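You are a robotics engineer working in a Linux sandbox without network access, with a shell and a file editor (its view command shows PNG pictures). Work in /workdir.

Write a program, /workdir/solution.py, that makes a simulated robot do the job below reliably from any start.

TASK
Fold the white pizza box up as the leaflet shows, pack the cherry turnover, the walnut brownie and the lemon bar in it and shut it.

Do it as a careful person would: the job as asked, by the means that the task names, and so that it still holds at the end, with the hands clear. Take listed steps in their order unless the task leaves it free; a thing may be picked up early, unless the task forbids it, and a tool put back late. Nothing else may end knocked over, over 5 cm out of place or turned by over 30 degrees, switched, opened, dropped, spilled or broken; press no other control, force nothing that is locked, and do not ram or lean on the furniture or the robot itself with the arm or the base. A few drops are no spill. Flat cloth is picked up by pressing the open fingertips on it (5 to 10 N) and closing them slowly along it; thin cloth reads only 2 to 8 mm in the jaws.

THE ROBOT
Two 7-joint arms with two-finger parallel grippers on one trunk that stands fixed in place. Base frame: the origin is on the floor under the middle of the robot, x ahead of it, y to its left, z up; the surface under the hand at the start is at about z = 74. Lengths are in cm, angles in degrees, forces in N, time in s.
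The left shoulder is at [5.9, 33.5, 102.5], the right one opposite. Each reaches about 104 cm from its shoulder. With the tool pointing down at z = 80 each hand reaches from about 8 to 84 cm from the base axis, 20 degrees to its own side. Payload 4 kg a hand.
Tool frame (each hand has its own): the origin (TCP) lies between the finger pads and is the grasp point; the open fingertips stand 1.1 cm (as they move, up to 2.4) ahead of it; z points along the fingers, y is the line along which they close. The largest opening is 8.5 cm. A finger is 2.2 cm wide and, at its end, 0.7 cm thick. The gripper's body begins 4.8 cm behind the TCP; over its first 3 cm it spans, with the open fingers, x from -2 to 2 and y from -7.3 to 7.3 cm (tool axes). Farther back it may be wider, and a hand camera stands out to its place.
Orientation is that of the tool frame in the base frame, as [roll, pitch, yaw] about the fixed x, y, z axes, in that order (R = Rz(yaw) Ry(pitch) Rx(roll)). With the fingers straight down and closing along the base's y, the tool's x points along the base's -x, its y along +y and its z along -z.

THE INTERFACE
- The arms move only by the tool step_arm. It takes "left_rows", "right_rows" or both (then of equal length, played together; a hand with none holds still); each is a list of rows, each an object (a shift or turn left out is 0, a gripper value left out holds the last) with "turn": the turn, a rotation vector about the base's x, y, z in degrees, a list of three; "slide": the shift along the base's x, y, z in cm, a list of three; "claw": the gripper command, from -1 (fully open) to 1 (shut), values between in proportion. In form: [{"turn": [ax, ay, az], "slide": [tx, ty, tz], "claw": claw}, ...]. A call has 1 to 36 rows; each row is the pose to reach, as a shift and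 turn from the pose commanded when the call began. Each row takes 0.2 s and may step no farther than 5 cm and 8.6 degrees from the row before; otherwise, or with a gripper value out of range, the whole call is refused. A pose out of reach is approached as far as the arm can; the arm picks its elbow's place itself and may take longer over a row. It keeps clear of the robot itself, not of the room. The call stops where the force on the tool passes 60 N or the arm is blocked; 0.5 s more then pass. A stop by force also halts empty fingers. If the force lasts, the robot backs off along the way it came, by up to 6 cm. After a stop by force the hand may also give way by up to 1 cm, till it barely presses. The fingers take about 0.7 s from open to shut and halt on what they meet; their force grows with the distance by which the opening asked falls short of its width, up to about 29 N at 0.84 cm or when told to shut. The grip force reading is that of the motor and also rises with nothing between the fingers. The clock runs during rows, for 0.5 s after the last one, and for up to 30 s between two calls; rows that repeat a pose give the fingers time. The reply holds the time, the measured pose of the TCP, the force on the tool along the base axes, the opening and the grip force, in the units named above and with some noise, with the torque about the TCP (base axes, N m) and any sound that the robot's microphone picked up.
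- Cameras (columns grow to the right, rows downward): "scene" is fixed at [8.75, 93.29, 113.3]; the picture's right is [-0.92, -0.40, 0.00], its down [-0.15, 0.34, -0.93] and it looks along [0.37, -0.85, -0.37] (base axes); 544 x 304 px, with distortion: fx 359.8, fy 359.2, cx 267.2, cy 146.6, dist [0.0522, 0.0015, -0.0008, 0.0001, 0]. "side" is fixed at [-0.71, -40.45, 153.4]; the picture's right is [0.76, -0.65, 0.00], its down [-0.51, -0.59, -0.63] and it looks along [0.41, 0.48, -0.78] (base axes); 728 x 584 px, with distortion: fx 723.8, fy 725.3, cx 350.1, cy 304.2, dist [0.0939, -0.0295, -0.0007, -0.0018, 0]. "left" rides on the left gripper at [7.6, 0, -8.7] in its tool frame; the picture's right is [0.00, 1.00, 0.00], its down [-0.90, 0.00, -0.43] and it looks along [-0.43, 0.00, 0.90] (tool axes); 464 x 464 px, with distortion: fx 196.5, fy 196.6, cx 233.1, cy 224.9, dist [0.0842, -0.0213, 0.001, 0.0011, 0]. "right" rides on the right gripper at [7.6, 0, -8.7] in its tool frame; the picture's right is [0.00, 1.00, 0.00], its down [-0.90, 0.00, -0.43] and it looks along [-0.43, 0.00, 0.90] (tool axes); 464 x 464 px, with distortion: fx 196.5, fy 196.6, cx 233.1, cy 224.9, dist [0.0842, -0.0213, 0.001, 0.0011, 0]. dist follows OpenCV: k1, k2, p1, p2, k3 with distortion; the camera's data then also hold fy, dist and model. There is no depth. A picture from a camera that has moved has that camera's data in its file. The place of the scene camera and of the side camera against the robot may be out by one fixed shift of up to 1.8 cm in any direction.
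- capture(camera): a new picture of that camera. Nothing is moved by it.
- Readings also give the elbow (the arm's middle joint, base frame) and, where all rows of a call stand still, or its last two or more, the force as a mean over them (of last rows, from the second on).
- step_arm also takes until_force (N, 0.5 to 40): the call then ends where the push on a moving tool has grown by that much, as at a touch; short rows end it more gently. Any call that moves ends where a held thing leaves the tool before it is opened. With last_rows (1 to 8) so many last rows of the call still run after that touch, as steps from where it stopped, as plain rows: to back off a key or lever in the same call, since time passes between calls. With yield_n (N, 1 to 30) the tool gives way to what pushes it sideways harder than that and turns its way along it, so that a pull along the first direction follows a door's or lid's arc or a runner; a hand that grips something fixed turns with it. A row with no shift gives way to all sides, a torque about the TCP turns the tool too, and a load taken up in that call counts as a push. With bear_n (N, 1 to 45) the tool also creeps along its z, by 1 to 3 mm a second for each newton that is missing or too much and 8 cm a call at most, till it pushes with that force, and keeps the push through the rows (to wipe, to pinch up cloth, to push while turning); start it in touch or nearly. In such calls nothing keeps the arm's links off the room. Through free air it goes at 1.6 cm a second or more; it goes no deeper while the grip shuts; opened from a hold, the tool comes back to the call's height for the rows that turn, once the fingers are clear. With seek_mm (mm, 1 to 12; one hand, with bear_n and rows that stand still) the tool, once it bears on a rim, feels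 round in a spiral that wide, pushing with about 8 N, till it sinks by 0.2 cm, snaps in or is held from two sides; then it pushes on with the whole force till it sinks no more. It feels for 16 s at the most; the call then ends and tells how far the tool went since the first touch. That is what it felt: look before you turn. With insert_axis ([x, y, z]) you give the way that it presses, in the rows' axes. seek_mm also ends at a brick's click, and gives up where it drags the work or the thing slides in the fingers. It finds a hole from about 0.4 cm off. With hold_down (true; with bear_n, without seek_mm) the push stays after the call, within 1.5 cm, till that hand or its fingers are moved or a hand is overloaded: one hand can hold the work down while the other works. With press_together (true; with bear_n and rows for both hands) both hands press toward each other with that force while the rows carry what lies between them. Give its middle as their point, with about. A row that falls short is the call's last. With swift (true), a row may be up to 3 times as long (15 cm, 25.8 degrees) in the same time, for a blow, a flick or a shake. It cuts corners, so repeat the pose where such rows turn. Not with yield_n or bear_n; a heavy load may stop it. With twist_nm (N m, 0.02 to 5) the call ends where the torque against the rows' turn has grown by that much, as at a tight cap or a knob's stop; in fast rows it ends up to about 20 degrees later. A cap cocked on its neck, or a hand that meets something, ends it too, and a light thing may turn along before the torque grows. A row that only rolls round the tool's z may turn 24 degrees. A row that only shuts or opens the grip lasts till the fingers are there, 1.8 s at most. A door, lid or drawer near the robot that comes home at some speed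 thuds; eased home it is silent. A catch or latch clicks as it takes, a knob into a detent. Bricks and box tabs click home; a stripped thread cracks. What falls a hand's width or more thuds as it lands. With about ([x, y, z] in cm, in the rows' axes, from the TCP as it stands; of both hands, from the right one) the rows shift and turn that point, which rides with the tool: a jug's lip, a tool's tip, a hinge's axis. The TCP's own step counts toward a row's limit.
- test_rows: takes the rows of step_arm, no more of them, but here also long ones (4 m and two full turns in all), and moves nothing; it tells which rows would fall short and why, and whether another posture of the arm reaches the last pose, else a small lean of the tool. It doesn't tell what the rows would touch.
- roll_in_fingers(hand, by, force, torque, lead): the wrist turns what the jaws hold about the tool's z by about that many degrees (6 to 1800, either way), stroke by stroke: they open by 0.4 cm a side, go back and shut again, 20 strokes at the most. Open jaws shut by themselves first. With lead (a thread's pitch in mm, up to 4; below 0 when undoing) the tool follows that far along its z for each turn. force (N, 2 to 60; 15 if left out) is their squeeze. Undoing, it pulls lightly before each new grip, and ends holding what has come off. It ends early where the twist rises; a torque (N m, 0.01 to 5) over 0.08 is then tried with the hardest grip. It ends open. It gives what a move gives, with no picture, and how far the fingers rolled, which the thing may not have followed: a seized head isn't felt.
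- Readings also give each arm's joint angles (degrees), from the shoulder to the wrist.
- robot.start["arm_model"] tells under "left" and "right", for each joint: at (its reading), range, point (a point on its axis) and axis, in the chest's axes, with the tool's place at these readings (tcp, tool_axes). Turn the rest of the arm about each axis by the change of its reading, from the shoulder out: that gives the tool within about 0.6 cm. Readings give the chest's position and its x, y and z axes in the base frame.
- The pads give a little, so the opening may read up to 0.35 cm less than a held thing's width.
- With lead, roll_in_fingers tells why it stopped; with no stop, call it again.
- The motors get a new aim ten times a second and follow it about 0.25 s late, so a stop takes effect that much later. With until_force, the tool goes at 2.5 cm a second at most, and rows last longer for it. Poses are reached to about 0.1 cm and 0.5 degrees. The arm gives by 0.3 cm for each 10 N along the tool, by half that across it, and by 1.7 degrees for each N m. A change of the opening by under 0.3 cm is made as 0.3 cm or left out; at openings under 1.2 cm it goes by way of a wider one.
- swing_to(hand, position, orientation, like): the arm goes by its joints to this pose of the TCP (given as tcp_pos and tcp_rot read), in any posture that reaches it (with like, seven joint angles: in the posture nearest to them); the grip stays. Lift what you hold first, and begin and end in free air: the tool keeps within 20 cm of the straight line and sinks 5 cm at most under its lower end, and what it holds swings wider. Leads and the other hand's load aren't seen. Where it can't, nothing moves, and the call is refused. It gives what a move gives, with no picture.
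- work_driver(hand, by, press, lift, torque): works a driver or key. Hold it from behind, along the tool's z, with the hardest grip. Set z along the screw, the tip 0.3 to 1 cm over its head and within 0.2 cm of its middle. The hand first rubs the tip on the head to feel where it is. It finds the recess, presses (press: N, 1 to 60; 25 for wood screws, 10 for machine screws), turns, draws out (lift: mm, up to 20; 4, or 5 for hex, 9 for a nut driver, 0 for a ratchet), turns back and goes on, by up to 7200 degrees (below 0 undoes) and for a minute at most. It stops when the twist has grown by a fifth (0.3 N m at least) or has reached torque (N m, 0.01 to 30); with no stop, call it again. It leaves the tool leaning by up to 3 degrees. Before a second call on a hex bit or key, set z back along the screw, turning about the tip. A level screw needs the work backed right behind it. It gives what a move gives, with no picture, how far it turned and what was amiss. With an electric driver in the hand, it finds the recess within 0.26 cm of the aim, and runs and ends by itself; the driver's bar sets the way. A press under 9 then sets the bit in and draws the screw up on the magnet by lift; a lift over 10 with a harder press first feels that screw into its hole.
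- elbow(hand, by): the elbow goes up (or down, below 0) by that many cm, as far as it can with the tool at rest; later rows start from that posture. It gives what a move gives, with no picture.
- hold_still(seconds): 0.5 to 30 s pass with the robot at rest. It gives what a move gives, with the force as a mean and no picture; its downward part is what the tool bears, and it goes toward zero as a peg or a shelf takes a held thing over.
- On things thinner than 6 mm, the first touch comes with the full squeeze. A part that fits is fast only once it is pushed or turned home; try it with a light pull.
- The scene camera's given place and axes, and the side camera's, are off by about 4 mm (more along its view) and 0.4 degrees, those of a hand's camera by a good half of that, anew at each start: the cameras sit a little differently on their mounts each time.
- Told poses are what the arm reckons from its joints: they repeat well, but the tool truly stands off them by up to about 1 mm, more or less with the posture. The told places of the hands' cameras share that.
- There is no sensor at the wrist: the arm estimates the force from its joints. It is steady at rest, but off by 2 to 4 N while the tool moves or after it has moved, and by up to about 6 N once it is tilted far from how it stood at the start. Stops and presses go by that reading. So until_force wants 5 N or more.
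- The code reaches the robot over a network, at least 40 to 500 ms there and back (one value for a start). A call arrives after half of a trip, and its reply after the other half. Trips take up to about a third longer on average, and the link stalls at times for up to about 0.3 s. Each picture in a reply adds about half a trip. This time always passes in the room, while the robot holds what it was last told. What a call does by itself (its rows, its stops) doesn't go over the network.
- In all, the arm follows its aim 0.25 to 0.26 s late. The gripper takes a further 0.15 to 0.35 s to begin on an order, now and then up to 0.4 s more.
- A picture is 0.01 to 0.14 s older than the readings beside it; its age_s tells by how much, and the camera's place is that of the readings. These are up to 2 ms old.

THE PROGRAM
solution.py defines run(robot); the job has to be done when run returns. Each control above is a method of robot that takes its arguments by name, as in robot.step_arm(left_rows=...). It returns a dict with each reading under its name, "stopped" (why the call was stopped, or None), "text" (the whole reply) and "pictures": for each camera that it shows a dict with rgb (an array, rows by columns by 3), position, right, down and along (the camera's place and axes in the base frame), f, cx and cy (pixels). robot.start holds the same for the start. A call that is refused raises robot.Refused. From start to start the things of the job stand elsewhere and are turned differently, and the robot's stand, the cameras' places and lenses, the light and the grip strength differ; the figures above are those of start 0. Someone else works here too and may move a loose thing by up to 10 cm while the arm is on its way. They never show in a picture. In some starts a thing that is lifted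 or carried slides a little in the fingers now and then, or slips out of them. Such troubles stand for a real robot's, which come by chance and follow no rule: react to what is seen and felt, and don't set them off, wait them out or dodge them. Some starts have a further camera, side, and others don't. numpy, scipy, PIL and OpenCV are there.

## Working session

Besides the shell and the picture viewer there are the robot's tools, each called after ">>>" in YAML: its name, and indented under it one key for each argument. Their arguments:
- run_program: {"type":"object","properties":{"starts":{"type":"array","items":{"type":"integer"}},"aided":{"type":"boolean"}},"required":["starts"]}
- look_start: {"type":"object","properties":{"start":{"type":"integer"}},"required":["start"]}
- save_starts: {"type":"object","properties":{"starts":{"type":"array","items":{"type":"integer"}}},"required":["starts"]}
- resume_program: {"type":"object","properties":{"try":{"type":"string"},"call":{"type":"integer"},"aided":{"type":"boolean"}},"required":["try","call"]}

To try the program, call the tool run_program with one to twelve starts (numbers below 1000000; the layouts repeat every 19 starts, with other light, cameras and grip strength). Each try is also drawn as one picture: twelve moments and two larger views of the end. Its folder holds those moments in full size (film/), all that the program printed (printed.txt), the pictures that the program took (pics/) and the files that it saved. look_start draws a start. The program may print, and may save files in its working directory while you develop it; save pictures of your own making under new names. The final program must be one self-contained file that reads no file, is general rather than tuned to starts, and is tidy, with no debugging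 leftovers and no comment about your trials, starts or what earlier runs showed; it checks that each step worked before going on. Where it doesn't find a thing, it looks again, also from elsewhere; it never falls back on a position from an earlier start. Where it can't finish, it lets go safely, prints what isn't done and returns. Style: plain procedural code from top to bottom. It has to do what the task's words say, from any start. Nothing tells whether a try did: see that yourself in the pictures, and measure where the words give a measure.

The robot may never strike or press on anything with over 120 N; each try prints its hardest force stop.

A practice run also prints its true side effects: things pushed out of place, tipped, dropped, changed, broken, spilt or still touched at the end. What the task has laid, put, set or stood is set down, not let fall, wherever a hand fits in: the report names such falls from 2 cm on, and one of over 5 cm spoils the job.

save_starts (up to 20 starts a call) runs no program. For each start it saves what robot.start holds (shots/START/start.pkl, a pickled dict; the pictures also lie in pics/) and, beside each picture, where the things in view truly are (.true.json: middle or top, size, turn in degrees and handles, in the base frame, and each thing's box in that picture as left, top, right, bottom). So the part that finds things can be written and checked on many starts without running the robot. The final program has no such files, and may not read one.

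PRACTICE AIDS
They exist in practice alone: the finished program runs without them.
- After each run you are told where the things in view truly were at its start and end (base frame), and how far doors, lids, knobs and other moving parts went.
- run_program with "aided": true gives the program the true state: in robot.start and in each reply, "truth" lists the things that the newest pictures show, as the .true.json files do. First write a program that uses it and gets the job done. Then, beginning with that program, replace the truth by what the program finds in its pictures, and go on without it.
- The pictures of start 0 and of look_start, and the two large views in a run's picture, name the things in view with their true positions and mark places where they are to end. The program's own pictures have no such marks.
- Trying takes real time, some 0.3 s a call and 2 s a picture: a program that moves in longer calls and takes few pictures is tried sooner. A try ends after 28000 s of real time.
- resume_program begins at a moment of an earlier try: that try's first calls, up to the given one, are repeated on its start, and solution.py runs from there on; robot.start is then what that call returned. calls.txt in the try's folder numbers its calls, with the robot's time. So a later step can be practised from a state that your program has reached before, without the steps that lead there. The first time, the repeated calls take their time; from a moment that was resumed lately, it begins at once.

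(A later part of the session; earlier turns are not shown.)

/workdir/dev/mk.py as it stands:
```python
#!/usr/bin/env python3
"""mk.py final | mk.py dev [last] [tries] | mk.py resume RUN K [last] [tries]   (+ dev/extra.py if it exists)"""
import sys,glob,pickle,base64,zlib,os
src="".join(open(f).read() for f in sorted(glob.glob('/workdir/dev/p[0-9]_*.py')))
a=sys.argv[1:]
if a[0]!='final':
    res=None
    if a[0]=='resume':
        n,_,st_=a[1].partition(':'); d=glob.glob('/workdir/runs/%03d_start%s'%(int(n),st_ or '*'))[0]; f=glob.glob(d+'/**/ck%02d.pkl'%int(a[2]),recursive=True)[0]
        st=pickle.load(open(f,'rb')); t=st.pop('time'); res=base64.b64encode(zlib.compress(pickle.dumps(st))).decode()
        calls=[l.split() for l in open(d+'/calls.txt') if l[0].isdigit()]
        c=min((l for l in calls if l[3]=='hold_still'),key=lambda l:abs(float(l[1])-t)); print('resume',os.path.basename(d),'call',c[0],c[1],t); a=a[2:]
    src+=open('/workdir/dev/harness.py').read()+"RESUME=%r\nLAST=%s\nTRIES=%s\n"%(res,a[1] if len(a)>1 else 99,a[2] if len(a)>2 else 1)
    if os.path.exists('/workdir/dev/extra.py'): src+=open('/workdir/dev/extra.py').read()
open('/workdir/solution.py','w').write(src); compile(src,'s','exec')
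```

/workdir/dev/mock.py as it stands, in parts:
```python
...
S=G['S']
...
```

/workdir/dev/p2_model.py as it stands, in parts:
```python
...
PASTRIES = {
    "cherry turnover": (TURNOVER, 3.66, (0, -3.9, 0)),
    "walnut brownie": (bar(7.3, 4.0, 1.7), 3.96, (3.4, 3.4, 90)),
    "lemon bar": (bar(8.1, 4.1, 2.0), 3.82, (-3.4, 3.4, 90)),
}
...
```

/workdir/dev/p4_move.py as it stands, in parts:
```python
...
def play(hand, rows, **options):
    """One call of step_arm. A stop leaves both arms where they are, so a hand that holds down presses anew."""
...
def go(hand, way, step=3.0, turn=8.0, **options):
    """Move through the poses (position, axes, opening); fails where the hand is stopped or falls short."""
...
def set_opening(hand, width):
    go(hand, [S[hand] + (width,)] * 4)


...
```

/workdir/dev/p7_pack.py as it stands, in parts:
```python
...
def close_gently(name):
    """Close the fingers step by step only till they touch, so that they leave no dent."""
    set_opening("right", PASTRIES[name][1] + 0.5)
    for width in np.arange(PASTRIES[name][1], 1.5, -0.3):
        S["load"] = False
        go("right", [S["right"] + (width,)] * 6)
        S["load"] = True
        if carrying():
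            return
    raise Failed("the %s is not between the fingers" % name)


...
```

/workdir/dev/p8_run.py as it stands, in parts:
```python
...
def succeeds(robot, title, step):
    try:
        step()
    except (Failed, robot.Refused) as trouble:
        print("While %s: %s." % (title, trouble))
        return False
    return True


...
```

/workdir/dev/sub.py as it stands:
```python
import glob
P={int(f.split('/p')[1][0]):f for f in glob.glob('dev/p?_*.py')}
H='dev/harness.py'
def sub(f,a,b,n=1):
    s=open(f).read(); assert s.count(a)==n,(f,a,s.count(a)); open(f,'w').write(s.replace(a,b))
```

View /workdir/runs/043_start102/film.png

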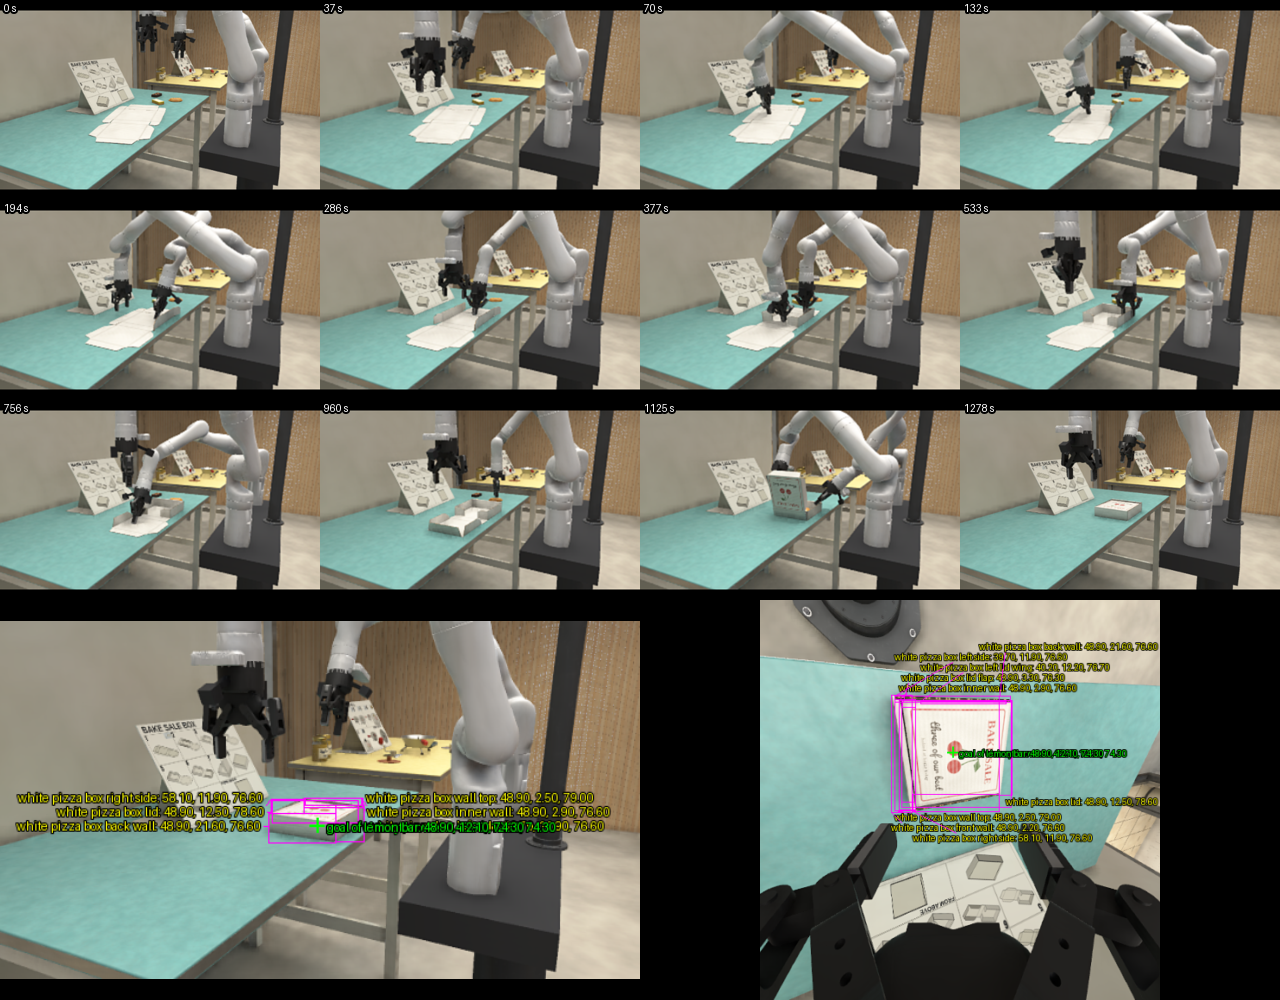

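```bash
cd /workdir; for d in runs/040_* runs/041_* runs/043_*; do awk -v d=${d#runs/} '/^== /{step=$2} /STOP/{s=$0; getline n; printf "%s step%s %s | %s\n", d, step, substr(s,7,42), substr(n,1,50)}' $d/log.txt; done | head -50; awk '$2>820 && $2<843' runs/043_start110/calls.txt | tr '\n' ';'
```

```text
040_start11 step6 t=523 STOP stopped in row 12 (right hand): |    [1.60] t=526 open 1.58 3.6N R [ 0.1  -9.1   0.5
040_start11 step10 t=962 STOP stopped in row 6 (right hand):  |    grip reads 3.63 0.1 N False
040_start11 step11 t=1074 STOP stopped in row 5 (right hand): |    grip reads 3.96 0.7 N True
040_start13 step6 t=505 STOP stopped in row 7 (right hand):  |    [0.85] t=507 open 1.00 3.1N R [ 0.15 -9.27  1.1
040_start13 step11 t=927 STOP stopped in row 6 (right hand):  |    grip reads 4.04 1.1 N True
040_start14 step5 t=402 STOP stopped in row 19 (right hand): | !! While raising the front wall: the right hand co
040_start14 step8 t=755 STOP stopped in row 6 (left hand): t |    lift [ 1.   35.97  0.15  0.99] held 0.70
040_start14 step10 t=924 STOP stopped in row 6 (right hand):  |    >> t=925 STOP stopped in row 1 (right hand): th
040_start3 step10 t=825 STOP stopped in row 5 (right hand):  |    grip reads 3.63 0.1 N False
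040_start5 step6 t=484 STOP stopped in row 3 (right hand):  |    [0.85] t=486 open 2.05 25.5N R [ 0.08 -8.75  1.
040_start8 step6 t=519 STOP stopped in row 4 (right hand):  |    [0.85] t=522 open 0.92 10.6N R [ 0.01 -9.34  1.
040_start9 step10 t=806 STOP stopped in row 5 (right hand):  |    grip reads 3.81 4.7 N True
041_start14 step6 t=549 STOP stopped in row 1 (right hand):  |    >> t=562 heard: click, click
041_start14 step10 t=898 STOP stopped in row 6 (right hand):  |    grip reads 3.80 3.6 N True
041_start18 step10 t=927 STOP stopped in row 6 (right hand):  |    grip reads 3.81 2.9 N True
041_start2 step6 t=501 STOP stopped in row 16 (right hand): |    >> t=518 heard: click, click
041_start26 step13 t=1125 STOP stopped in row 12 (right hand) |    look r t=1169 [48.96 11.51 -1.27] err [-0.04 -0
041_start36 step6 t=576 STOP stopped in row 7 (right hand):  |    >> t=590 heard: click, click
041_start36 step10 t=1012 STOP stopped in row 9 (right hand): |    grip reads 3.64 0.0 N False
041_start4 step6 t=473 STOP stopped in row 7 (right hand):  |    >> t=485 heard: click, click
041_start4 step10 t=845 STOP stopped in row 6 (right hand):  |    grip reads 3.68 6.1 N True
041_start4 step10 t=847 STOP stopped in row 1 (right hand):  |    grip reads 3.73 0.1 N False
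041_start4 step10 t=889 STOP stopped in row 6 (right hand):  |    grip reads 3.80 5.0 N True
041_start4 step12 t=977 STOP stopped in row 6 (right hand):  |    grip reads 3.96 6.3 N True
043_start100 step6 t=555 STOP stopped in row 3 (right hand):  |    press l [ 2.8 -0.6 48.9] [ 0.84 -0.29  2.83] [ 
043_start100 step11 t=1040 STOP stopped in row 6 (right hand): |    grip reads 4.03 0.8 N True
043_start102 step11 t=1016 STOP stopped in row 6 (right hand): |    grip reads 4.05 0.4 N True
043_start105 step6 t=497 STOP stopped in row 3 (right hand):  |    >> t=513 heard: click, click
043_start105 step8 t=690 STOP stopped in row 6 (left hand): t |    lift [ 1.   35.97  0.1   1.  ] held 0.81
043_start108 step6 t=566 STOP stopped in row 1 (right hand):  |    press l [-0.7  1.3 50.7] [ 0.8  -0.33  2.68] [ 
043_start110 step10 t=829 STOP stopped in row 6 (right hand):  |    >> t=831 STOP stopped in row 1 (right hand): th
043_start110 step10 t=833 STOP stopped in row 3 (right hand):  |    grip reads 3.92 2.0 N True
043_start111 step10 t=900 STOP stopped in row 6 (right hand):  |    >> t=901 STOP stopped in row 1 (right hand): th
328 822.0 s step_arm;329 823.1 s hold_still;330 823.2 s capture;331 825.6 s step_arm;332 827.4 s step_arm;333 829.4 s step_arm;334 831.2 s step_arm;335 832.0 s step_arm;336 833.0 s step_arm;337 834.4 s step_arm;338 839.7 s step_arm;339 840.8 s hold_still;340 841.9 s hold_still;341 842.9 s hold_still;
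```

```bash
cd /workdir; cat > /tmp/e.py <<'EOF'
exec(open('/workdir/dev/sub.py').read())
sub(P[7], '''    """Close the fingers step by step only till they touch, so that they leave no dent."""
    set_opening("right", PASTRIES[name][1] + 0.5)
    for width in np.arange(PASTRIES[name][1], 1.5, -0.3):
        S["load"] = False
        go("right", [S["right"] + (width,)] * 6)
        S["load"] = True
''', '''    """Close the fingers step by step only till they touch, so that they leave no dent.
    A small change of the opening is not made exactly, so a step that is cut short begins anew from a wider one."""
    for width in np.arange(PASTRIES[name][1], 1.5, -0.3):
        S["load"] = False
        for _ in range(3):
            set_opening("right", width + 0.5)
            if not play("right", [S["right"] + (width,)] * 6):
                break
        S["load"] = True
''')
sub(P[8], '''    except (Failed, robot.Refused) as trouble:''', '''    except (Failed, robot.Refused, ValueError, cv2.error) as trouble:''')
EOF
python3 /tmp/e.py; python3 dev/mk.py dev 99 4; OMP_NUM_THREADS=1 python3 dev/mock.py 2>&1 | tail -2
```

```text
   peek t=1040 None None  []
mock ended: t=1041 calls=422 real=12
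```

>>> run_program:
  starts: [112,113,114,115,116,117,118,124,129,130]
  aided: true

```text
start 112: the program ran to its end; ended at 1449 s after 564 calls; force stops 0; side effects: none; picture: runs/044_start112/film.png
truly, at the start (base frame, cm): white pizza box middle [44.7, 24.3, 74.1], turned 16.0 degrees; cherry turnover middle [40.6, -6.7, 75.0], turned 170.0 degrees; white pizza box inside top [44.7, 24.5, 74.3], turned 16.0 degrees; walnut brownie middle [53.3, -17.8, 74.9], turned -118.0 degrees; lemon bar middle [65.7, -7.3, 75.0], turned 7.0 degrees; white pizza box right side middle [55.8, 27.4, 74.1], turned to 0.0 degrees (shut 90.0, open 0.0); white pizza box back wall middle [41.5, 35.9, 74.1], turned to -0.0 degrees (shut 90.0, open 0.0); white pizza box right back ear middle [52.6, 39.0, 74.1], turned to 0.0 degrees (shut 90.0, open 0.0); white pizza box front wall middle [47.9, 12.7, 74.1], turned to -0.0 degrees (shut 90.0, open 0.0); white pizza box left side middle [33.6, 21.2, 74.1], turned to 0.0 degrees (shut 90.0, open 0.0); white pizza box right front ear middle [59.1, 15.6, 74.1], turned to -0.0 degrees (shut 90.0, open 0.0); white pizza box wall top middle [48.7, 10.0, 74.1], turned to -0.0 degrees (shut 90.0, open 0.0); white pizza box left back ear middle [30.4, 32.8, 74.1], turned to 0.0 degrees (shut 90.0, open 0.0); white pizza box inner wall middle [49.4, 7.4, 74.1], turned to 0.0 degrees (shut 90.0, open 0.0); white pizza box left front ear middle [36.8, 9.4, 74.1], turned to -0.0 degrees (shut 90.0, open 0.0); white pizza box lid middle [38.4, 47.1, 74.1], turned to 0.0 degrees (shut 90.0, open 0.0)
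truly, at the end (base frame, cm): white pizza box middle [45.8, 8.0, 74.1], turned 1.0 degrees; cherry turnover middle [45.9, 3.9, 75.3], turned -178.0 degrees; white pizza box inside top [45.8, 8.2, 74.3], turned 1.0 degrees; walnut brownie middle [49.1, 11.3, 75.2], turned -88.0 degrees; lemon bar middle [42.3, 11.5, 75.3], turned -88.0 degrees; white pizza box wall top middle [46.1, -1.3, 79.0], turned to 87.5 degrees (shut 90.0, open 0.0); white pizza box lid middle [45.8, 8.5, 78.6], turned to 92.2 degrees (shut 90.0, open 0.0); white pizza box inner wall middle [46.1, -1.0, 76.6], turned to 91.7 degrees (shut 90.0, open 0.0); white pizza box front wall middle [46.1, -1.7, 76.6], turned to 89.4 degrees (shut 90.0, open 0.0); white pizza box lid flap middle [46.0, -0.6, 76.3], turned to 88.0 degrees (shut 90.0, open 0.0); white pizza box right lid wing middle [54.6, 8.5, 76.7], turned to 87.8 degrees (shut 90.0, open 0.0); white pizza box left lid wing middle [37.1, 8.1, 76.7], turned to 87.8 degrees (shut 90.0, open 0.0); white pizza box right side middle [55.0, 8.2, 76.6], turned to 89.6 degrees (shut 90.0, open 0.0); white pizza box left side middle [36.7, 7.8, 76.6], turned to 89.8 degrees (shut 90.0, open 0.0); white pizza box back wall middle [45.6, 17.7, 76.6], turned to 89.8 degrees (shut 90.0, open 0.0); white pizza box left back ear middle [39.1, 16.9, 76.6], turned to 95.3 degrees (shut 90.0, open 0.0)
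truly, parts that move: white pizza box right side turns from 90 (shut) to 0 (open) degrees: 0 at the start, 0 to 146.7 on the way, 89.6 at the end; white pizza box back wall turns from 90 (shut) to 0 (open) degrees: -0 at the start, -1.2 to 90.7 on the way, 89.8 at the end; white pizza box right back ear turns from 90 (shut) to 0 (open) degrees: 0 at the start, -27.9 to 159.1 on the way, 94 at the end; white pizza box front wall turns from 90 (shut) to 0 (open) degrees: -0 at the start, -0 to 90.9 on the way, 89.4 at the end; white pizza box left side turns from 90 (shut) to 0 (open) degrees: 0 at the start, 0 to 150.8 on the way, 89.8 at the end; white pizza box right front ear turns from 90 (shut) to 0 (open) degrees: -0 at the start, -27.9 to 139.6 on the way, 89.6 at the end; white pizza box wall top turns from 90 (shut) to 0 (open) degrees: -0 at the start, -0 to 90.5 on the way, 87.5 at the end; white pizza box left back ear turns from 90 (shut) to 0 (open) degrees: 0 at the start, -45.6 to 160.9 on the way, 95.3 at the end
!! While packing the cherry turnover: the pastry has slipped out of the fingers. t=984
!! While packing the cherry turnover: the pastry has slipped out of the fingers. t=1056

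start 113: the program ran to its end; ended at 1222 s after 473 calls; force stops 0; side effects: none; picture: runs/044_start113/film.png
truly, at the start (base frame, cm): white pizza box middle [52.6, 15.0, 74.1], turned -24.0 degrees; cherry turnover middle [44.0, -24.8, 75.0], turned 26.0 degrees; white pizza box inside top [52.7, 15.1, 74.3], turned -24.0 degrees; walnut brownie middle [41.4, -12.0, 74.9], turned -164.0 degrees; lemon bar middle [53.2, -16.8, 75.0], turned 4.0 degrees; white pizza box left side middle [42.1, 19.7, 74.1], turned to 0.0 degrees (shut 90.0, open 0.0); white pizza box left front ear middle [37.1, 8.5, 74.1], turned to -0.0 degrees (shut 90.0, open 0.0); white pizza box front wall middle [47.7, 3.9, 74.1], turned to -0.0 degrees (shut 90.0, open 0.0); white pizza box wall top middle [46.6, 1.4, 74.1], turned to -0.0 degrees (shut 90.0, open 0.0); white pizza box inner wall middle [45.5, -1.0, 74.1], turned to 0.0 degrees (shut 90.0, open 0.0); white pizza box left back ear middle [47.0, 30.7, 74.1], turned to 0.0 degrees (shut 90.0, open 0.0); white pizza box back wall middle [57.5, 26.0, 74.1], turned to -0.0 degrees (shut 90.0, open 0.0); white pizza box right side middle [63.2, 10.3, 74.1], turned to 0.0 degrees (shut 90.0, open 0.0); white pizza box right front ear middle [58.2, -0.9, 74.1], turned to -0.0 degrees (shut 90.0, open 0.0); white pizza box right back ear middle [68.1, 21.3, 74.1], turned to 0.0 degrees (shut 90.0, open 0.0); white pizza box left lid wing middle [52.7, 41.2, 74.1], turned to 0.0 degrees (shut 90.0, open 0.0)
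truly, at the end (base frame, cm): white pizza box middle [46.0, 8.0, 74.1], turned 2.0 degrees; cherry turnover middle [46.4, 4.2, 75.3], turned 2.0 degrees; white pizza box inside top [46.0, 8.2, 74.3], turned 2.0 degrees; walnut brownie middle [49.4, 11.7, 75.2], turned 93.0 degrees; lemon bar middle [42.7, 11.4, 75.3], turned -87.0 degrees; white pizza box wall top middle [46.4, -1.4, 78.9], turned to 90.7 degrees (shut 90.0, open 0.0); white pizza box lid middle [46.0, 8.5, 78.6], turned to 91.8 degrees (shut 90.0, open 0.0); white pizza box inner wall middle [46.3, -1.0, 76.6], turned to 88.4 degrees (shut 90.0, open 0.0); white pizza box front wall middle [46.4, -1.7, 76.6], turned to 89.4 degrees (shut 90.0, open 0.0); white pizza box lid flap middle [46.3, -0.6, 76.3], turned to 88.5 degrees (shut 90.0, open 0.0); white pizza box left lid wing middle [37.3, 7.9, 76.7], turned to 87.8 degrees (shut 90.0, open 0.0); white pizza box right lid wing middle [54.8, 8.5, 76.7], turned to 87.8 degrees (shut 90.0, open 0.0); white pizza box left side middle [36.9, 7.7, 76.6], turned to 89.9 degrees (shut 90.0, open 0.0); white pizza box right side middle [55.2, 8.3, 76.6], turned to 90.0 degrees (shut 90.0, open 0.0); white pizza box back wall middle [45.7, 17.6, 76.6], turned to 90.3 degrees (shut 90.0, open 0.0); white pizza box right back ear middle [52.2, 17.3, 76.5], turned to 95.0 degrees (shut 90.0, open 0.0)
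truly, parts that move: white pizza box left side turns from 90 (shut) to 0 (open) degrees: 0 at the start, 0 to 148.1 on the way, 89.9 at the end; white pizza box left front ear turns from 90 (shut) to 0 (open) degrees: -0 at the start, -34.7 to 139.6 on the way, 89.6 at the end; white pizza box front wall turns from 90 (shut) to 0 (open) degrees: -0 at the start, -0 to 90.9 on the way, 89.4 at the end; white pizza box wall top turns from 90 (shut) to 0 (open) degrees: -0 at the start, -0 to 98.3 on the way, 90.7 at the end; white pizza box inner wall turns from 90 (shut) to 0 (open) degrees: 0 at the start, 0 to 109.6 on the way, 88.4 at the end; white pizza box left back ear turns from 90 (shut) to 0 (open) degrees: 0 at the start, -34.7 to 157.3 on the way, 93 at the end; white pizza box back wall turns from 90 (shut) to 0 (open) degrees: -0 at the start, -0.6 to 90.6 on the way, 90.3 at the end; white pizza box right side turns from 90 (shut) to 0 (open) degrees: 0 at the start, 0 to 148.7 on the way, 90 at the end
!! While raising the front wall: something lies in the way of the fingers. t=431

start 114: the program ran to its end; ended at 1258 s after 474 calls; force stops 0; side effects: none; picture: runs/044_start114/film.png
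truly, at the start (base frame, cm): white pizza box middle [41.2, 11.9, 74.1], turned 20.0 degrees; cherry turnover middle [27.7, -21.0, 75.0], turned 103.0 degrees; white pizza box inside top [41.2, 12.1, 74.3], turned 20.0 degrees; walnut brownie middle [63.4, -14.2, 74.9], turned 1.0 degrees; lemon bar middle [38.1, -19.2, 75.0], turned -53.0 degrees; white pizza box right side middle [52.1, 15.9, 74.1], turned to 0.0 degrees (shut 90.0, open 0.0); box leaflet middle [73.0, 14.5, 87.3], turned -98.0 degrees; white pizza box right front ear middle [56.3, 4.4, 74.1], turned to -0.0 degrees (shut 90.0, open 0.0); white pizza box right back ear middle [48.0, 27.2, 74.1], turned to 0.0 degrees (shut 90.0, open 0.0); white pizza box front wall middle [45.4, 0.6, 74.1], turned to -0.0 degrees (shut 90.0, open 0.0); white pizza box back wall middle [37.1, 23.3, 74.1], turned to -0.0 degrees (shut 90.0, open 0.0); white pizza box wall top middle [46.3, -2.0, 74.1], turned to -0.0 degrees (shut 90.0, open 0.0); white pizza box inner wall middle [47.2, -4.5, 74.1], turned to 0.0 degrees (shut 90.0, open 0.0); white pizza box left side middle [30.4, 8.0, 74.1], turned to 0.0 degrees (shut 90.0, open 0.0); white pizza box right lid wing middle [43.0, 38.1, 74.1], turned to 0.0 degrees (shut 90.0, open 0.0); white pizza box left front ear middle [34.6, -3.5, 74.1], turned to -0.0 degrees (shut 90.0, open 0.0)
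truly, at the end (base frame, cm): white pizza box middle [45.9, 7.9, 74.1], turned 1.0 degrees; cherry turnover middle [46.0, 3.8, 75.3], turned -179.0 degrees; white pizza box inside top [45.9, 8.0, 74.3], turned 1.0 degrees; walnut brownie middle [49.3, 11.3, 75.2], turned -89.0 degrees; lemon bar middle [42.4, 11.3, 75.3], turned -90.0 degrees; white pizza box wall top middle [46.0, -1.5, 79.0], turned to 89.3 degrees (shut 90.0, open 0.0); white pizza box lid middle [45.8, 8.5, 79.0], turned to 91.7 degrees (shut 90.0, open 0.0); white pizza box lid flap middle [46.0, -0.7, 77.2], turned to 87.9 degrees (shut 90.0, open 0.0); white pizza box inner wall middle [46.0, -1.1, 76.6], turned to 89.9 degrees (shut 90.0, open 0.0); white pizza box front wall middle [46.0, -1.8, 76.6], turned to 89.4 degrees (shut 90.0, open 0.0); white pizza box right lid wing middle [54.6, 8.3, 77.2], turned to 88.3 degrees (shut 90.0, open 0.0); white pizza box left lid wing middle [37.1, 8.1, 77.2], turned to 88.5 degrees (shut 90.0, open 0.0); white pizza box right side middle [55.0, 8.0, 76.6], turned to 89.6 degrees (shut 90.0, open 0.0); white pizza box left side middle [36.7, 7.7, 76.6], turned to 89.6 degrees (shut 90.0, open 0.0); white pizza box back wall middle [45.7, 17.6, 76.6], turned to 87.8 degrees (shut 90.0, open 0.0); white pizza box right back ear middle [52.2, 17.1, 76.6], turned to 93.0 degrees (shut 90.0, open 0.0)
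truly, parts that move: white pizza box right side turns from 90 (shut) to 0 (open) degrees: 0 at the start, 0 to 148.6 on the way, 89.6 at the end; white pizza box right front ear turns from 90 (shut) to 0 (open) degrees: -0 at the start, -36.4 to 140.9 on the way, 89.6 at the end; white pizza box right back ear turns from 90 (shut) to 0 (open) degrees: 0 at the start, -36.3 to 158.9 on the way, 93 at the end; white pizza box front wall turns from 90 (shut) to 0 (open) degrees: -0 at the start, -0 to 91.1 on the way, 89.4 at the end; white pizza box back wall turns from 90 (shut) to 0 (open) degrees: -0 at the start, -0.5 to 90.6 on the way, 87.8 at the end; white pizza box wall top turns from 90 (shut) to 0 (open) degrees: -0 at the start, -0 to 92.8 on the way, 89.3 at the end; white pizza box inner wall turns from 90 (shut) to 0 (open) degrees: 0 at the start, 0 to 120.9 on the way, 89.9 at the end; white pizza box left side turns from 90 (shut) to 0 (open) degrees: 0 at the start, 0 to 150.5 on the way, 89.6 at the end

start 115: the program ran to its end; ended at 1348 s after 521 calls; force stops 0; side effects: none; picture: runs/044_start115/film.png
truly, at the start (base frame, cm): white pizza box middle [34.6, 7.1, 74.1], turned 7.0 degrees; cherry turnover middle [38.0, -21.1, 75.0], turned 106.0 degrees; white pizza box inside top [34.6, 7.3, 74.3], turned 7.0 degrees; walnut brownie middle [61.3, -6.0, 74.9], turned 180.0 degrees; lemon bar middle [48.1, -19.4, 75.0], turned -24.0 degrees; box leaflet middle [67.7, 21.9, 87.3], turned -87.0 degrees; white pizza box right back ear middle [44.7, 20.4, 74.1], turned to 0.0 degrees (shut 90.0, open 0.0); white pizza box right side middle [46.1, 8.5, 74.1], turned to 0.0 degrees (shut 90.0, open 0.0);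 white pizza box back wall middle [33.2, 19.1, 74.1], turned to -0.0 degrees (shut 90.0, open 0.0); white pizza box right lid wing middle [42.3, 32.2, 74.1], turned to 0.0 degrees (shut 90.0, open 0.0); white pizza box right front ear middle [47.5, -3.7, 74.1], turned to -0.0 degrees (shut 90.0, open 0.0); white pizza box inner wall middle [36.7, -10.3, 74.1], turned to 0.0 degrees (shut 90.0, open 0.0); white pizza box wall top middle [36.4, -7.6, 74.1], turned to -0.0 degrees (shut 90.0, open 0.0); white pizza box front wall middle [36.0, -4.9, 74.1], turned to -0.0 degrees (shut 90.0, open 0.0); white pizza box lid middle [31.8, 30.6, 74.1], turned to 0.0 degrees (shut 90.0, open 0.0); white pizza box left front ear middle [24.6, -6.4, 74.1], turned to -0.0 degrees (shut 90.0, open 0.0)
truly, at the end (base frame, cm): white pizza box middle [41.1, 13.9, 74.1], turned 0.0 degrees; cherry turnover middle [41.1, 10.0, 75.3], turned -180.0 degrees; white pizza box inside top [41.1, 14.1, 74.3], turned 0.0 degrees; walnut brownie middle [44.4, 17.3, 75.2], turned 90.0 degrees; lemon bar middle [37.6, 17.3, 75.3], turned -89.0 degrees; white pizza box wall top middle [41.1, 4.6, 79.0], turned to 90.1 degrees (shut 90.0, open 0.0); white pizza box lid middle [41.1, 14.4, 78.6], turned to 92.1 degrees (shut 90.0, open 0.0); white pizza box inner wall middle [41.1, 5.0, 76.6], turned to 89.1 degrees (shut 90.0, open 0.0); white pizza box front wall middle [41.1, 4.3, 76.6], turned to 89.4 degrees (shut 90.0, open 0.0); white pizza box lid flap middle [41.1, 5.3, 76.3], turned to 88.1 degrees (shut 90.0, open 0.0); white pizza box left lid wing middle [32.3, 14.2, 76.7], turned to 87.8 degrees (shut 90.0, open 0.0); white pizza box right lid wing middle [49.8, 14.2, 76.7],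 turned to 87.8 degrees (shut 90.0, open 0.0); white pizza box left side middle [31.9, 13.9, 76.6], turned to 89.6 degrees (shut 90.0, open 0.0); white pizza box right side middle [50.2, 14.0, 76.6], turned to 89.6 degrees (shut 90.0, open 0.0); white pizza box back wall middle [41.0, 23.6, 76.6], turned to 89.9 degrees (shut 90.0, open 0.0); white pizza box left back ear middle [34.5, 23.0, 76.6], turned to 94.2 degrees (shut 90.0, open 0.0)
truly, parts that move: white pizza box right back ear turns from 90 (shut) to 0 (open) degrees: 0 at the start, -44.8 to 158.6 on the way, 94 at the end; white pizza box right side turns from 90 (shut) to 0 (open) degrees: 0 at the start, 0 to 150.6 on the way, 89.6 at the end; white pizza box back wall turns from 90 (shut) to 0 (open) degrees: -0 at the start, -0.2 to 90.6 on the way, 89.9 at the end; white pizza box right lid wing turns from 90 (shut) to 0 (open) degrees: 0 at the start, 0 to 146.6 on the way, 87.8 at the end; white pizza box right front ear turns from 90 (shut) to 0 (open) degrees: -0 at the start, -44.8 to 138.7 on the way, 89.6 at the end; white pizza box inner wall turns from 90 (shut) to 0 (open) degrees: 0 at the start, 0 to 113.9 on the way, 89.1 at the end; white pizza box wall top turns from 90 (shut) to 0 (open) degrees: -0 at the start, -0 to 93.9 on the way, 90.1 at the end; white pizza box front wall turns from 90 (shut) to 0 (open) degrees: -0 at the start, -0 to 91 on the way, 89.4 at the end

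start 116: the program ran to its end; ended at 1395 s after 544 calls; force stops 0; side effects: none; picture: runs/044_start116/film.png
truly, at the start (base frame, cm): white pizza box middle [58.9, 25.8, 74.1], turned 25.0 degrees; cherry turnover middle [41.6, -15.9, 75.0], turned -150.0 degrees; white pizza box inside top [58.8, 26.0, 74.3], turned 25.0 degrees; walnut brownie middle [54.9, -23.3, 74.9], turned -125.0 degrees; lemon bar middle [56.2, -2.3, 75.0], turned 88.0 degrees; white pizza box back wall middle [53.8, 36.8, 74.1], turned to -0.0 degrees (shut 90.0, open 0.0); white pizza box left back ear middle [43.3, 31.9, 74.1], turned to 0.0 degrees (shut 90.0, open 0.0); white pizza box left side middle [48.4, 21.0, 74.1], turned to 0.0 degrees (shut 90.0, open 0.0); white pizza box right back ear middle [64.3, 41.6, 74.1], turned to 0.0 degrees (shut 90.0, open 0.0); white pizza box lid middle [48.9, 47.3, 74.1], turned to 0.0 degrees (shut 90.0, open 0.0); white pizza box right side middle [69.4, 30.7, 74.1], turned to 0.0 degrees (shut 90.0, open 0.0); white pizza box left lid wing middle [39.2, 43.1, 74.1], turned to 0.0 degrees (shut 90.0, open 0.0); white pizza box front wall middle [63.9, 14.9, 74.1], turned to -0.0 degrees (shut 90.0, open 0.0); white pizza box left front ear middle [53.5, 9.9, 74.1], turned to -0.0 degrees (shut 90.0, open 0.0); white pizza box wall top middle [65.1, 12.4, 74.1], turned to -0.0 degrees (shut 90.0, open 0.0); white pizza box right lid wing middle [58.4, 52.0, 74.1], turned to 0.0 degrees (shut 90.0, open 0.0)
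truly, at the end (base frame, cm): white pizza box middle [45.9, 7.8, 74.1], turned 0.0 degrees; cherry turnover middle [46.0, 3.7, 75.3], turned 179.0 degrees; white pizza box inside top [45.9, 7.9, 74.3], turned 0.0 degrees; walnut brownie middle [49.3, 11.1, 75.2], turned -90.0 degrees; lemon bar middle [42.5, 10.8, 75.3], turned 90.0 degrees; white pizza box wall top middle [45.9, -1.6, 79.0], turned to 88.1 degrees (shut 90.0, open 0.0); white pizza box lid middle [45.9, 8.4, 78.9], turned to 92.1 degrees (shut 90.0, open 0.0); white pizza box lid flap middle [45.9, -0.8, 77.0], turned to 87.6 degrees (shut 90.0, open 0.0); white pizza box inner wall middle [45.9, -1.2, 76.6], turned to 91.1 degrees (shut 90.0, open 0.0); white pizza box front wall middle [45.9, -1.9, 76.6], turned to 89.4 degrees (shut 90.0, open 0.0); white pizza box right lid wing middle [54.7, 8.1, 77.1], turned to 87.9 degrees (shut 90.0, open 0.0); white pizza box left lid wing middle [37.2, 8.1, 77.1], turned to 88.9 degrees (shut 90.0, open 0.0); white pizza box right side middle [55.1, 7.8, 76.6], turned to 90.1 degrees (shut 90.0, open 0.0); white pizza box left side middle [36.8, 7.8, 76.6], turned to 89.8 degrees (shut 90.0, open 0.0); white pizza box back wall middle [45.9, 17.5, 76.6], turned to 87.9 degrees (shut 90.0, open 0.0); white pizza box right back ear middle [52.4, 16.9, 76.5], turned to 93.8 degrees (shut 90.0, open 0.0)
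truly, parts that move: white pizza box back wall turns from 90 (shut) to 0 (open) degrees: -0 at the start, -1 to 90.7 on the way, 87.9 at the end; white pizza box left back ear turns from 90 (shut) to 0 (open) degrees: 0 at the start, -31.7 to 158.7 on the way, 93.7 at the end; white pizza box left side turns from 90 (shut) to 0 (open) degrees: 0 at the start, 0 to 147.5 on the way, 89.8 at the end; white pizza box right back ear turns from 90 (shut) to 0 (open) degrees: 0 at the start, -52.4 to 160.5 on the way, 93.8 at the end; white pizza box lid turns from 90 (shut) to 0 (open) degrees: 0 at the start, -0.7 to 92.5 on the way, 92.1 at the end; white pizza box right side turns from 90 (shut) to 0 (open) degrees: 0 at the start, 0 to 152.7 on the way, 90.1 at the end; white pizza box left lid wing turns from 90 (shut) to 0 (open) degrees: 0 at the start, 0 to 148.9 on the way, 88.9 at the end; white pizza box front wall turns from 90 (shut) to 0 (open) degrees: -0 at the start, -0 to 91 on the way, 89.4 at the end
!! While packing the lemon bar: the pastry has slipped out of the fingers. t=1061
!! While packing the lemon bar: the lemon bar is not in its place in the box. t=1087

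start 117: the program ran to its end; ended at 1255 s after 503 calls; force stops 0; side effects: none; picture: runs/044_start117/film.png
truly, at the start (base frame, cm): white pizza box middle [41.6, 13.9, 74.1], turned 6.0 degrees; cherry turnover middle [30.9, -23.0, 75.0], turned 134.0 degrees; white pizza box inside top [41.6, 14.1, 74.3], turned 6.0 degrees; walnut brownie middle [45.5, -13.6, 74.9], turned -98.0 degrees; lemon bar middle [55.2, -12.8, 75.0], turned -123.0 degrees; white pizza box right back ear middle [52.0, 27.0, 74.1], turned to 0.0 degrees (shut 90.0, open 0.0); white pizza box right side middle [53.1, 15.0, 74.1], turned to 0.0 degrees (shut 90.0, open 0.0); white pizza box back wall middle [40.5, 25.9, 74.1], turned to -0.0 degrees (shut 90.0, open 0.0); white pizza box inner wall middle [43.3, -3.5, 74.1], turned to 0.0 degrees (shut 90.0, open 0.0); white pizza box right lid wing middle [49.9, 38.8, 74.1], turned to 0.0 degrees (shut 90.0, open 0.0); white pizza box wall top middle [43.1, -0.8, 74.1], turned to -0.0 degrees (shut 90.0, open 0.0); white pizza box lid middle [39.4, 37.4, 74.1], turned to 0.0 degrees (shut 90.0, open 0.0); white pizza box right front ear middle [54.3, 2.8, 74.1], turned to -0.0 degrees (shut 90.0, open 0.0); white pizza box front wall middle [42.8, 1.9, 74.1], turned to -0.0 degrees (shut 90.0, open 0.0); white pizza box left back ear middle [29.0, 24.8, 74.1], turned to 0.0 degrees (shut 90.0, open 0.0); white pizza box left side middle [30.1, 12.8, 74.1], turned to 0.0 degrees (shut 90.0, open 0.0)
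truly, at the end (base frame, cm): white pizza box middle [46.8, 11.0, 74.1], turned 1.0 degrees; cherry turnover middle [46.9, 7.0, 75.3], turned -180.0 degrees; white pizza box inside top [46.8, 11.2, 74.3], turned 1.0 degrees; walnut brownie middle [50.2, 14.4, 75.2], turned -89.0 degrees; lemon bar middle [43.3, 14.5, 75.3], turned -89.0 degrees; white pizza box wall top middle [46.9, 1.7, 78.9], turned to 92.0 degrees (shut 90.0, open 0.0); white pizza box lid middle [46.8, 11.7, 78.9], turned to 92.0 degrees (shut 90.0, open 0.0); white pizza box lid flap middle [46.9, 2.5, 77.0], turned to 87.8 degrees (shut 90.0, open 0.0); white pizza box inner wall middle [46.9, 2.0, 76.6], turned to 87.2 degrees (shut 90.0, open 0.0); white pizza box front wall middle [46.9, 1.3, 76.6], turned to 89.4 degrees (shut 90.0, open 0.0); white pizza box left lid wing middle [38.1, 11.3, 77.1], turned to 88.7 degrees (shut 90.0, open 0.0); white pizza box right lid wing middle [55.6, 11.4, 77.1], turned to 87.9 degrees (shut 90.0, open 0.0); white pizza box right side middle [56.0, 11.1, 76.6], turned to 90.2 degrees (shut 90.0, open 0.0); white pizza box left side middle [37.7, 10.9, 76.6], turned to 89.9 degrees (shut 90.0, open 0.0); white pizza box back wall middle [46.7, 20.8, 76.6], turned to 88.0 degrees (shut 90.0, open 0.0); white pizza box right back ear middle [53.2, 20.2, 76.5], turned to 94.8 degrees (shut 90.0, open 0.0)
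truly, parts that move: white pizza box right back ear turns from 90 (shut) to 0 (open) degrees: 0 at the start, -52.8 to 160.9 on the way, 94.8 at the end; white pizza box right side turns from 90 (shut) to 0 (open) degrees: 0 at the start, 0 to 152.9 on the way, 90.2 at the end; white pizza box back wall turns from 90 (shut) to 0 (open) degrees: -0 at the start, -0.6 to 90.7 on the way, 88 at the end; white pizza box inner wall turns from 90 (shut) to 0 (open) degrees: 0 at the start, 0 to 109.1 on the way, 87.2 at the end; white pizza box right lid wing turns from 90 (shut) to 0 (open) degrees: 0 at the start, 0 to 146.3 on the way, 87.9 at the end; white pizza box wall top turns from 90 (shut) to 0 (open) degrees: -0 at the start, -0 to 97.7 on the way, 92 at the end; white pizza box lid turns from 90 (shut) to 0 (open) degrees: 0 at the start, -0.7 to 92.3 on the way, 92 at the end; white pizza box right front ear turns from 90 (shut) to 0 (open) degrees: -0 at the start, -52.9 to 142.5 on the way, 89.6 at the end
!! While packing the lemon bar: the pastry has slipped out of the fingers. t=983

start 118: the program ran to its end; ended at 1161 s after 442 calls; force stops 0; side effects: none; picture: runs/044_start118/film.png
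truly, at the start (base frame, cm): white pizza box middle [50.2, 8.8, 74.1], turned 9.0 degrees; cherry turnover middle [58.8, -22.2, 75.0], turned 87.0 degrees; white pizza box inside top [50.2, 9.0, 74.3], turned 9.0 degrees; walnut brownie middle [32.9, -33.4, 74.9], turned 89.0 degrees; lemon bar middle [41.3, -23.5, 75.0], turned -123.0 degrees; white pizza box back wall middle [48.3, 20.7, 74.1], turned to -0.0 degrees (shut 90.0, open 0.0); white pizza box right side middle [61.6, 10.7, 74.1], turned to 0.0 degrees (shut 90.0, open 0.0); white pizza box right back ear middle [59.7, 22.5, 74.1], turned to 0.0 degrees (shut 90.0, open 0.0); box leaflet middle [76.5, 15.7, 87.3], turned -86.0 degrees; white pizza box left side middle [38.8, 7.0, 74.1], turned to 0.0 degrees (shut 90.0, open 0.0); white pizza box left back ear middle [36.9, 18.8, 74.1], turned to 0.0 degrees (shut 90.0, open 0.0); white pizza box front wall middle [52.1, -3.1, 74.1], turned to -0.0 degrees (shut 90.0, open 0.0); white pizza box right front ear middle [63.6, -1.4, 74.1], turned to -0.0 degrees (shut 90.0, open 0.0); white pizza box wall top middle [52.6, -5.8, 74.1], turned to -0.0 degrees (shut 90.0, open 0.0); white pizza box lid middle [46.4, 32.1, 74.1], turned to 0.0 degrees (shut 90.0, open 0.0); white pizza box right lid wing middle [56.8, 34.2, 74.1], turned to 0.0 degrees (shut 90.0, open 0.0)
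truly, at the end (base frame, cm): white pizza box middle [47.2, 7.5, 74.1], turned -1.0 degrees; cherry turnover middle [47.1, 3.4, 75.3], turned 0.0 degrees; white pizza box inside top [47.2, 7.6, 74.3], turned -1.0 degrees; walnut brownie middle [50.6, 10.8, 75.2], turned 89.0 degrees; lemon bar middle [43.8, 11.0, 75.3], turned -91.0 degrees; white pizza box wall top middle [47.1, -1.9, 78.9], turned to 90.7 degrees (shut 90.0, open 0.0); white pizza box lid middle [47.2, 8.0, 78.6], turned to 92.5 degrees (shut 90.0, open 0.0); white pizza box inner wall middle [47.1, -1.5, 76.6], turned to 88.4 degrees (shut 90.0, open 0.0); white pizza box front wall middle [47.1, -2.2, 76.6], turned to 89.4 degrees (shut 90.0, open 0.0); white pizza box lid flap middle [47.1, -1.1, 76.3], turned to 87.6 degrees (shut 90.0, open 0.0); white pizza box left lid wing middle [38.4, 7.9, 76.7], turned to 87.8 degrees (shut 90.0, open 0.0); white pizza box right lid wing middle [56.0, 7.6, 76.7], turned to 88.2 degrees (shut 90.0, open 0.0); white pizza box left side middle [38.0, 7.6, 76.6], turned to 89.8 degrees (shut 90.0, open 0.0); white pizza box right side middle [56.3, 7.3, 76.6], turned to 90.2 degrees (shut 90.0, open 0.0); white pizza box back wall middle [47.3, 17.1, 76.6], turned to 89.6 degrees (shut 90.0, open 0.0); white pizza box left back ear middle [40.9, 16.7, 76.6], turned to 94.0 degrees (shut 90.0, open 0.0)
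truly, parts that move: white pizza box back wall turns from 90 (shut) to 0 (open) degrees: -0 at the start, -0.3 to 90.7 on the way, 89.6 at the end; white pizza box right side turns from 90 (shut) to 0 (open) degrees: 0 at the start, 0 to 152.3 on the way, 90.2 at the end; white pizza box right back ear turns from 90 (shut) to 0 (open) degrees: 0 at the start, -50.9 to 160.5 on the way, 94.3 at the end; white pizza box left side turns from 90 (shut) to 0 (open) degrees: 0 at the start, 0 to 148.4 on the way, 89.8 at the end; white pizza box left back ear turns from 90 (shut) to 0 (open) degrees: 0 at the start, -36 to 158.7 on the way, 94 at the end; white pizza box front wall turns from 90 (shut) to 0 (open) degrees: -0 at the start, -0 to 90.9 on the way, 89.4 at the end; white pizza box right front ear turns from 90 (shut) to 0 (open) degrees: -0 at the start, -50.9 to 139.8 on the way, 89.6 at the end; white pizza box wall top turns from 90 (shut) to 0 (open) degrees: -0 at the start, -0 to 98 on the way, 90.7 at the end

start 124: the program ran to its end; ended at 1297 s after 487 calls; force stops 0; side effects: none; picture: runs/044_start124/film.png
truly, at the start (base frame, cm): white pizza box middle [48.9, 23.5, 74.1], turned 20.0 degrees; cherry turnover middle [55.4, -8.6, 75.0], turned 44.0 degrees; white pizza box inside top [48.8, 23.7, 74.3], turned 20.0 degrees; walnut brownie middle [39.4, -4.1, 74.9], turned 51.0 degrees; lemon bar middle [67.2, -7.5, 75.0], turned 76.0 degrees; white pizza box back wall middle [44.8, 34.9, 74.1], turned to -0.0 degrees (shut 90.0, open 0.0); white pizza box left side middle [38.0, 19.6, 74.1], turned to 0.0 degrees (shut 90.0, open 0.0); white pizza box right side middle [59.8, 27.4, 74.1], turned to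 0.0 degrees (shut 90.0, open 0.0); white pizza box front wall middle [52.9, 12.2, 74.1], turned to -0.0 degrees (shut 90.0, open 0.0); white pizza box left back ear middle [34.0, 31.0, 74.1], turned to 0.0 degrees (shut 90.0, open 0.0); white pizza box right back ear middle [55.7, 38.7, 74.1], turned to 0.0 degrees (shut 90.0, open 0.0); white pizza box wall top middle [53.8, 9.6, 74.1], turned to -0.0 degrees (shut 90.0, open 0.0); white pizza box left front ear middle [42.1, 8.1, 74.1], turned to -0.0 degrees (shut 90.0, open 0.0); white pizza box right front ear middle [63.9, 15.9, 74.1], turned to -0.0 degrees (shut 90.0, open 0.0); white pizza box inner wall middle [54.7, 7.0, 74.1], turned to 0.0 degrees (shut 90.0, open 0.0); white pizza box lid middle [40.9, 45.8, 74.1], turned to 0.0 degrees (shut 90.0, open 0.0)
truly, at the end (base frame, cm): white pizza box middle [46.0, 8.1, 74.1], turned 0.0 degrees; cherry turnover middle [45.8, 4.0, 75.3], turned 0.0 degrees; white pizza box inside top [46.0, 8.2, 74.3], turned 0.0 degrees; walnut brownie middle [49.4, 11.5, 75.2], turned 90.0 degrees; lemon bar middle [42.7, 11.6, 75.3], turned 90.0 degrees; white pizza box wall top middle [46.0, -1.3, 79.0], turned to 79.3 degrees (shut 90.0, open 0.0); white pizza box lid middle [46.0, 8.6, 78.6], turned to 92.2 degrees (shut 90.0, open 0.0); white pizza box inner wall middle [46.0, -0.9, 76.7], turned to 99.7 degrees (shut 90.0, open 0.0); white pizza box front wall middle [46.0, -1.6, 76.6], turned to 89.5 degrees (shut 90.0, open 0.0); white pizza box lid flap middle [46.0, -0.6, 76.3], turned to 88.0 degrees (shut 90.0, open 0.0); white pizza box right lid wing middle [54.8, 8.3, 76.7], turned to 87.8 degrees (shut 90.0, open 0.0); white pizza box left lid wing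 middle [37.2, 8.3, 76.7], turned to 87.8 degrees (shut 90.0, open 0.0); white pizza box right side middle [55.2, 8.0, 76.6], turned to 89.6 degrees (shut 90.0, open 0.0); white pizza box left side middle [36.8, 8.1, 76.6], turned to 89.7 degrees (shut 90.0, open 0.0); white pizza box back wall middle [46.0, 17.7, 76.6], turned to 89.9 degrees (shut 90.0, open 0.0); white pizza box right back ear middle [52.5, 17.2, 76.6], turned to 93.6 degrees (shut 90.0, open 0.0)
truly, parts that move: white pizza box back wall turns from 90 (shut) to 0 (open) degrees: -0 at the start, -0.2 to 90.6 on the way, 89.9 at the end; white pizza box left side turns from 90 (shut) to 0 (open) degrees: 0 at the start, 0 to 146.6 on the way, 89.7 at the end; white pizza box right side turns from 90 (shut) to 0 (open) degrees: 0 at the start, 0 to 147.8 on the way, 89.6 at the end; white pizza box front wall turns from 90 (shut) to 0 (open) degrees: -0 at the start, -0 to 91.7 on the way, 89.5 at the end; white pizza box left back ear turns from 90 (shut) to 0 (open) degrees: 0 at the start, -27.9 to 159.7 on the way, 93.7 at the end; white pizza box right back ear turns from 90 (shut) to 0 (open) degrees: 0 at the start, -32.9 to 158.3 on the way, 93.6 at the end; white pizza box wall top turns from 90 (shut) to 0 (open) degrees: -0 at the start, -0 to 83.4 on the way, 79.3 at the end; white pizza box left front ear turns from 90 (shut) to 0 (open) degrees: -0 at the start, -27.9 to 138.2 on the way, 89.6 at the end

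start 129: the program ran to its end; ended at 1190 s after 449 calls; force stops 0; side effects: none; picture: runs/044_start129/film.png
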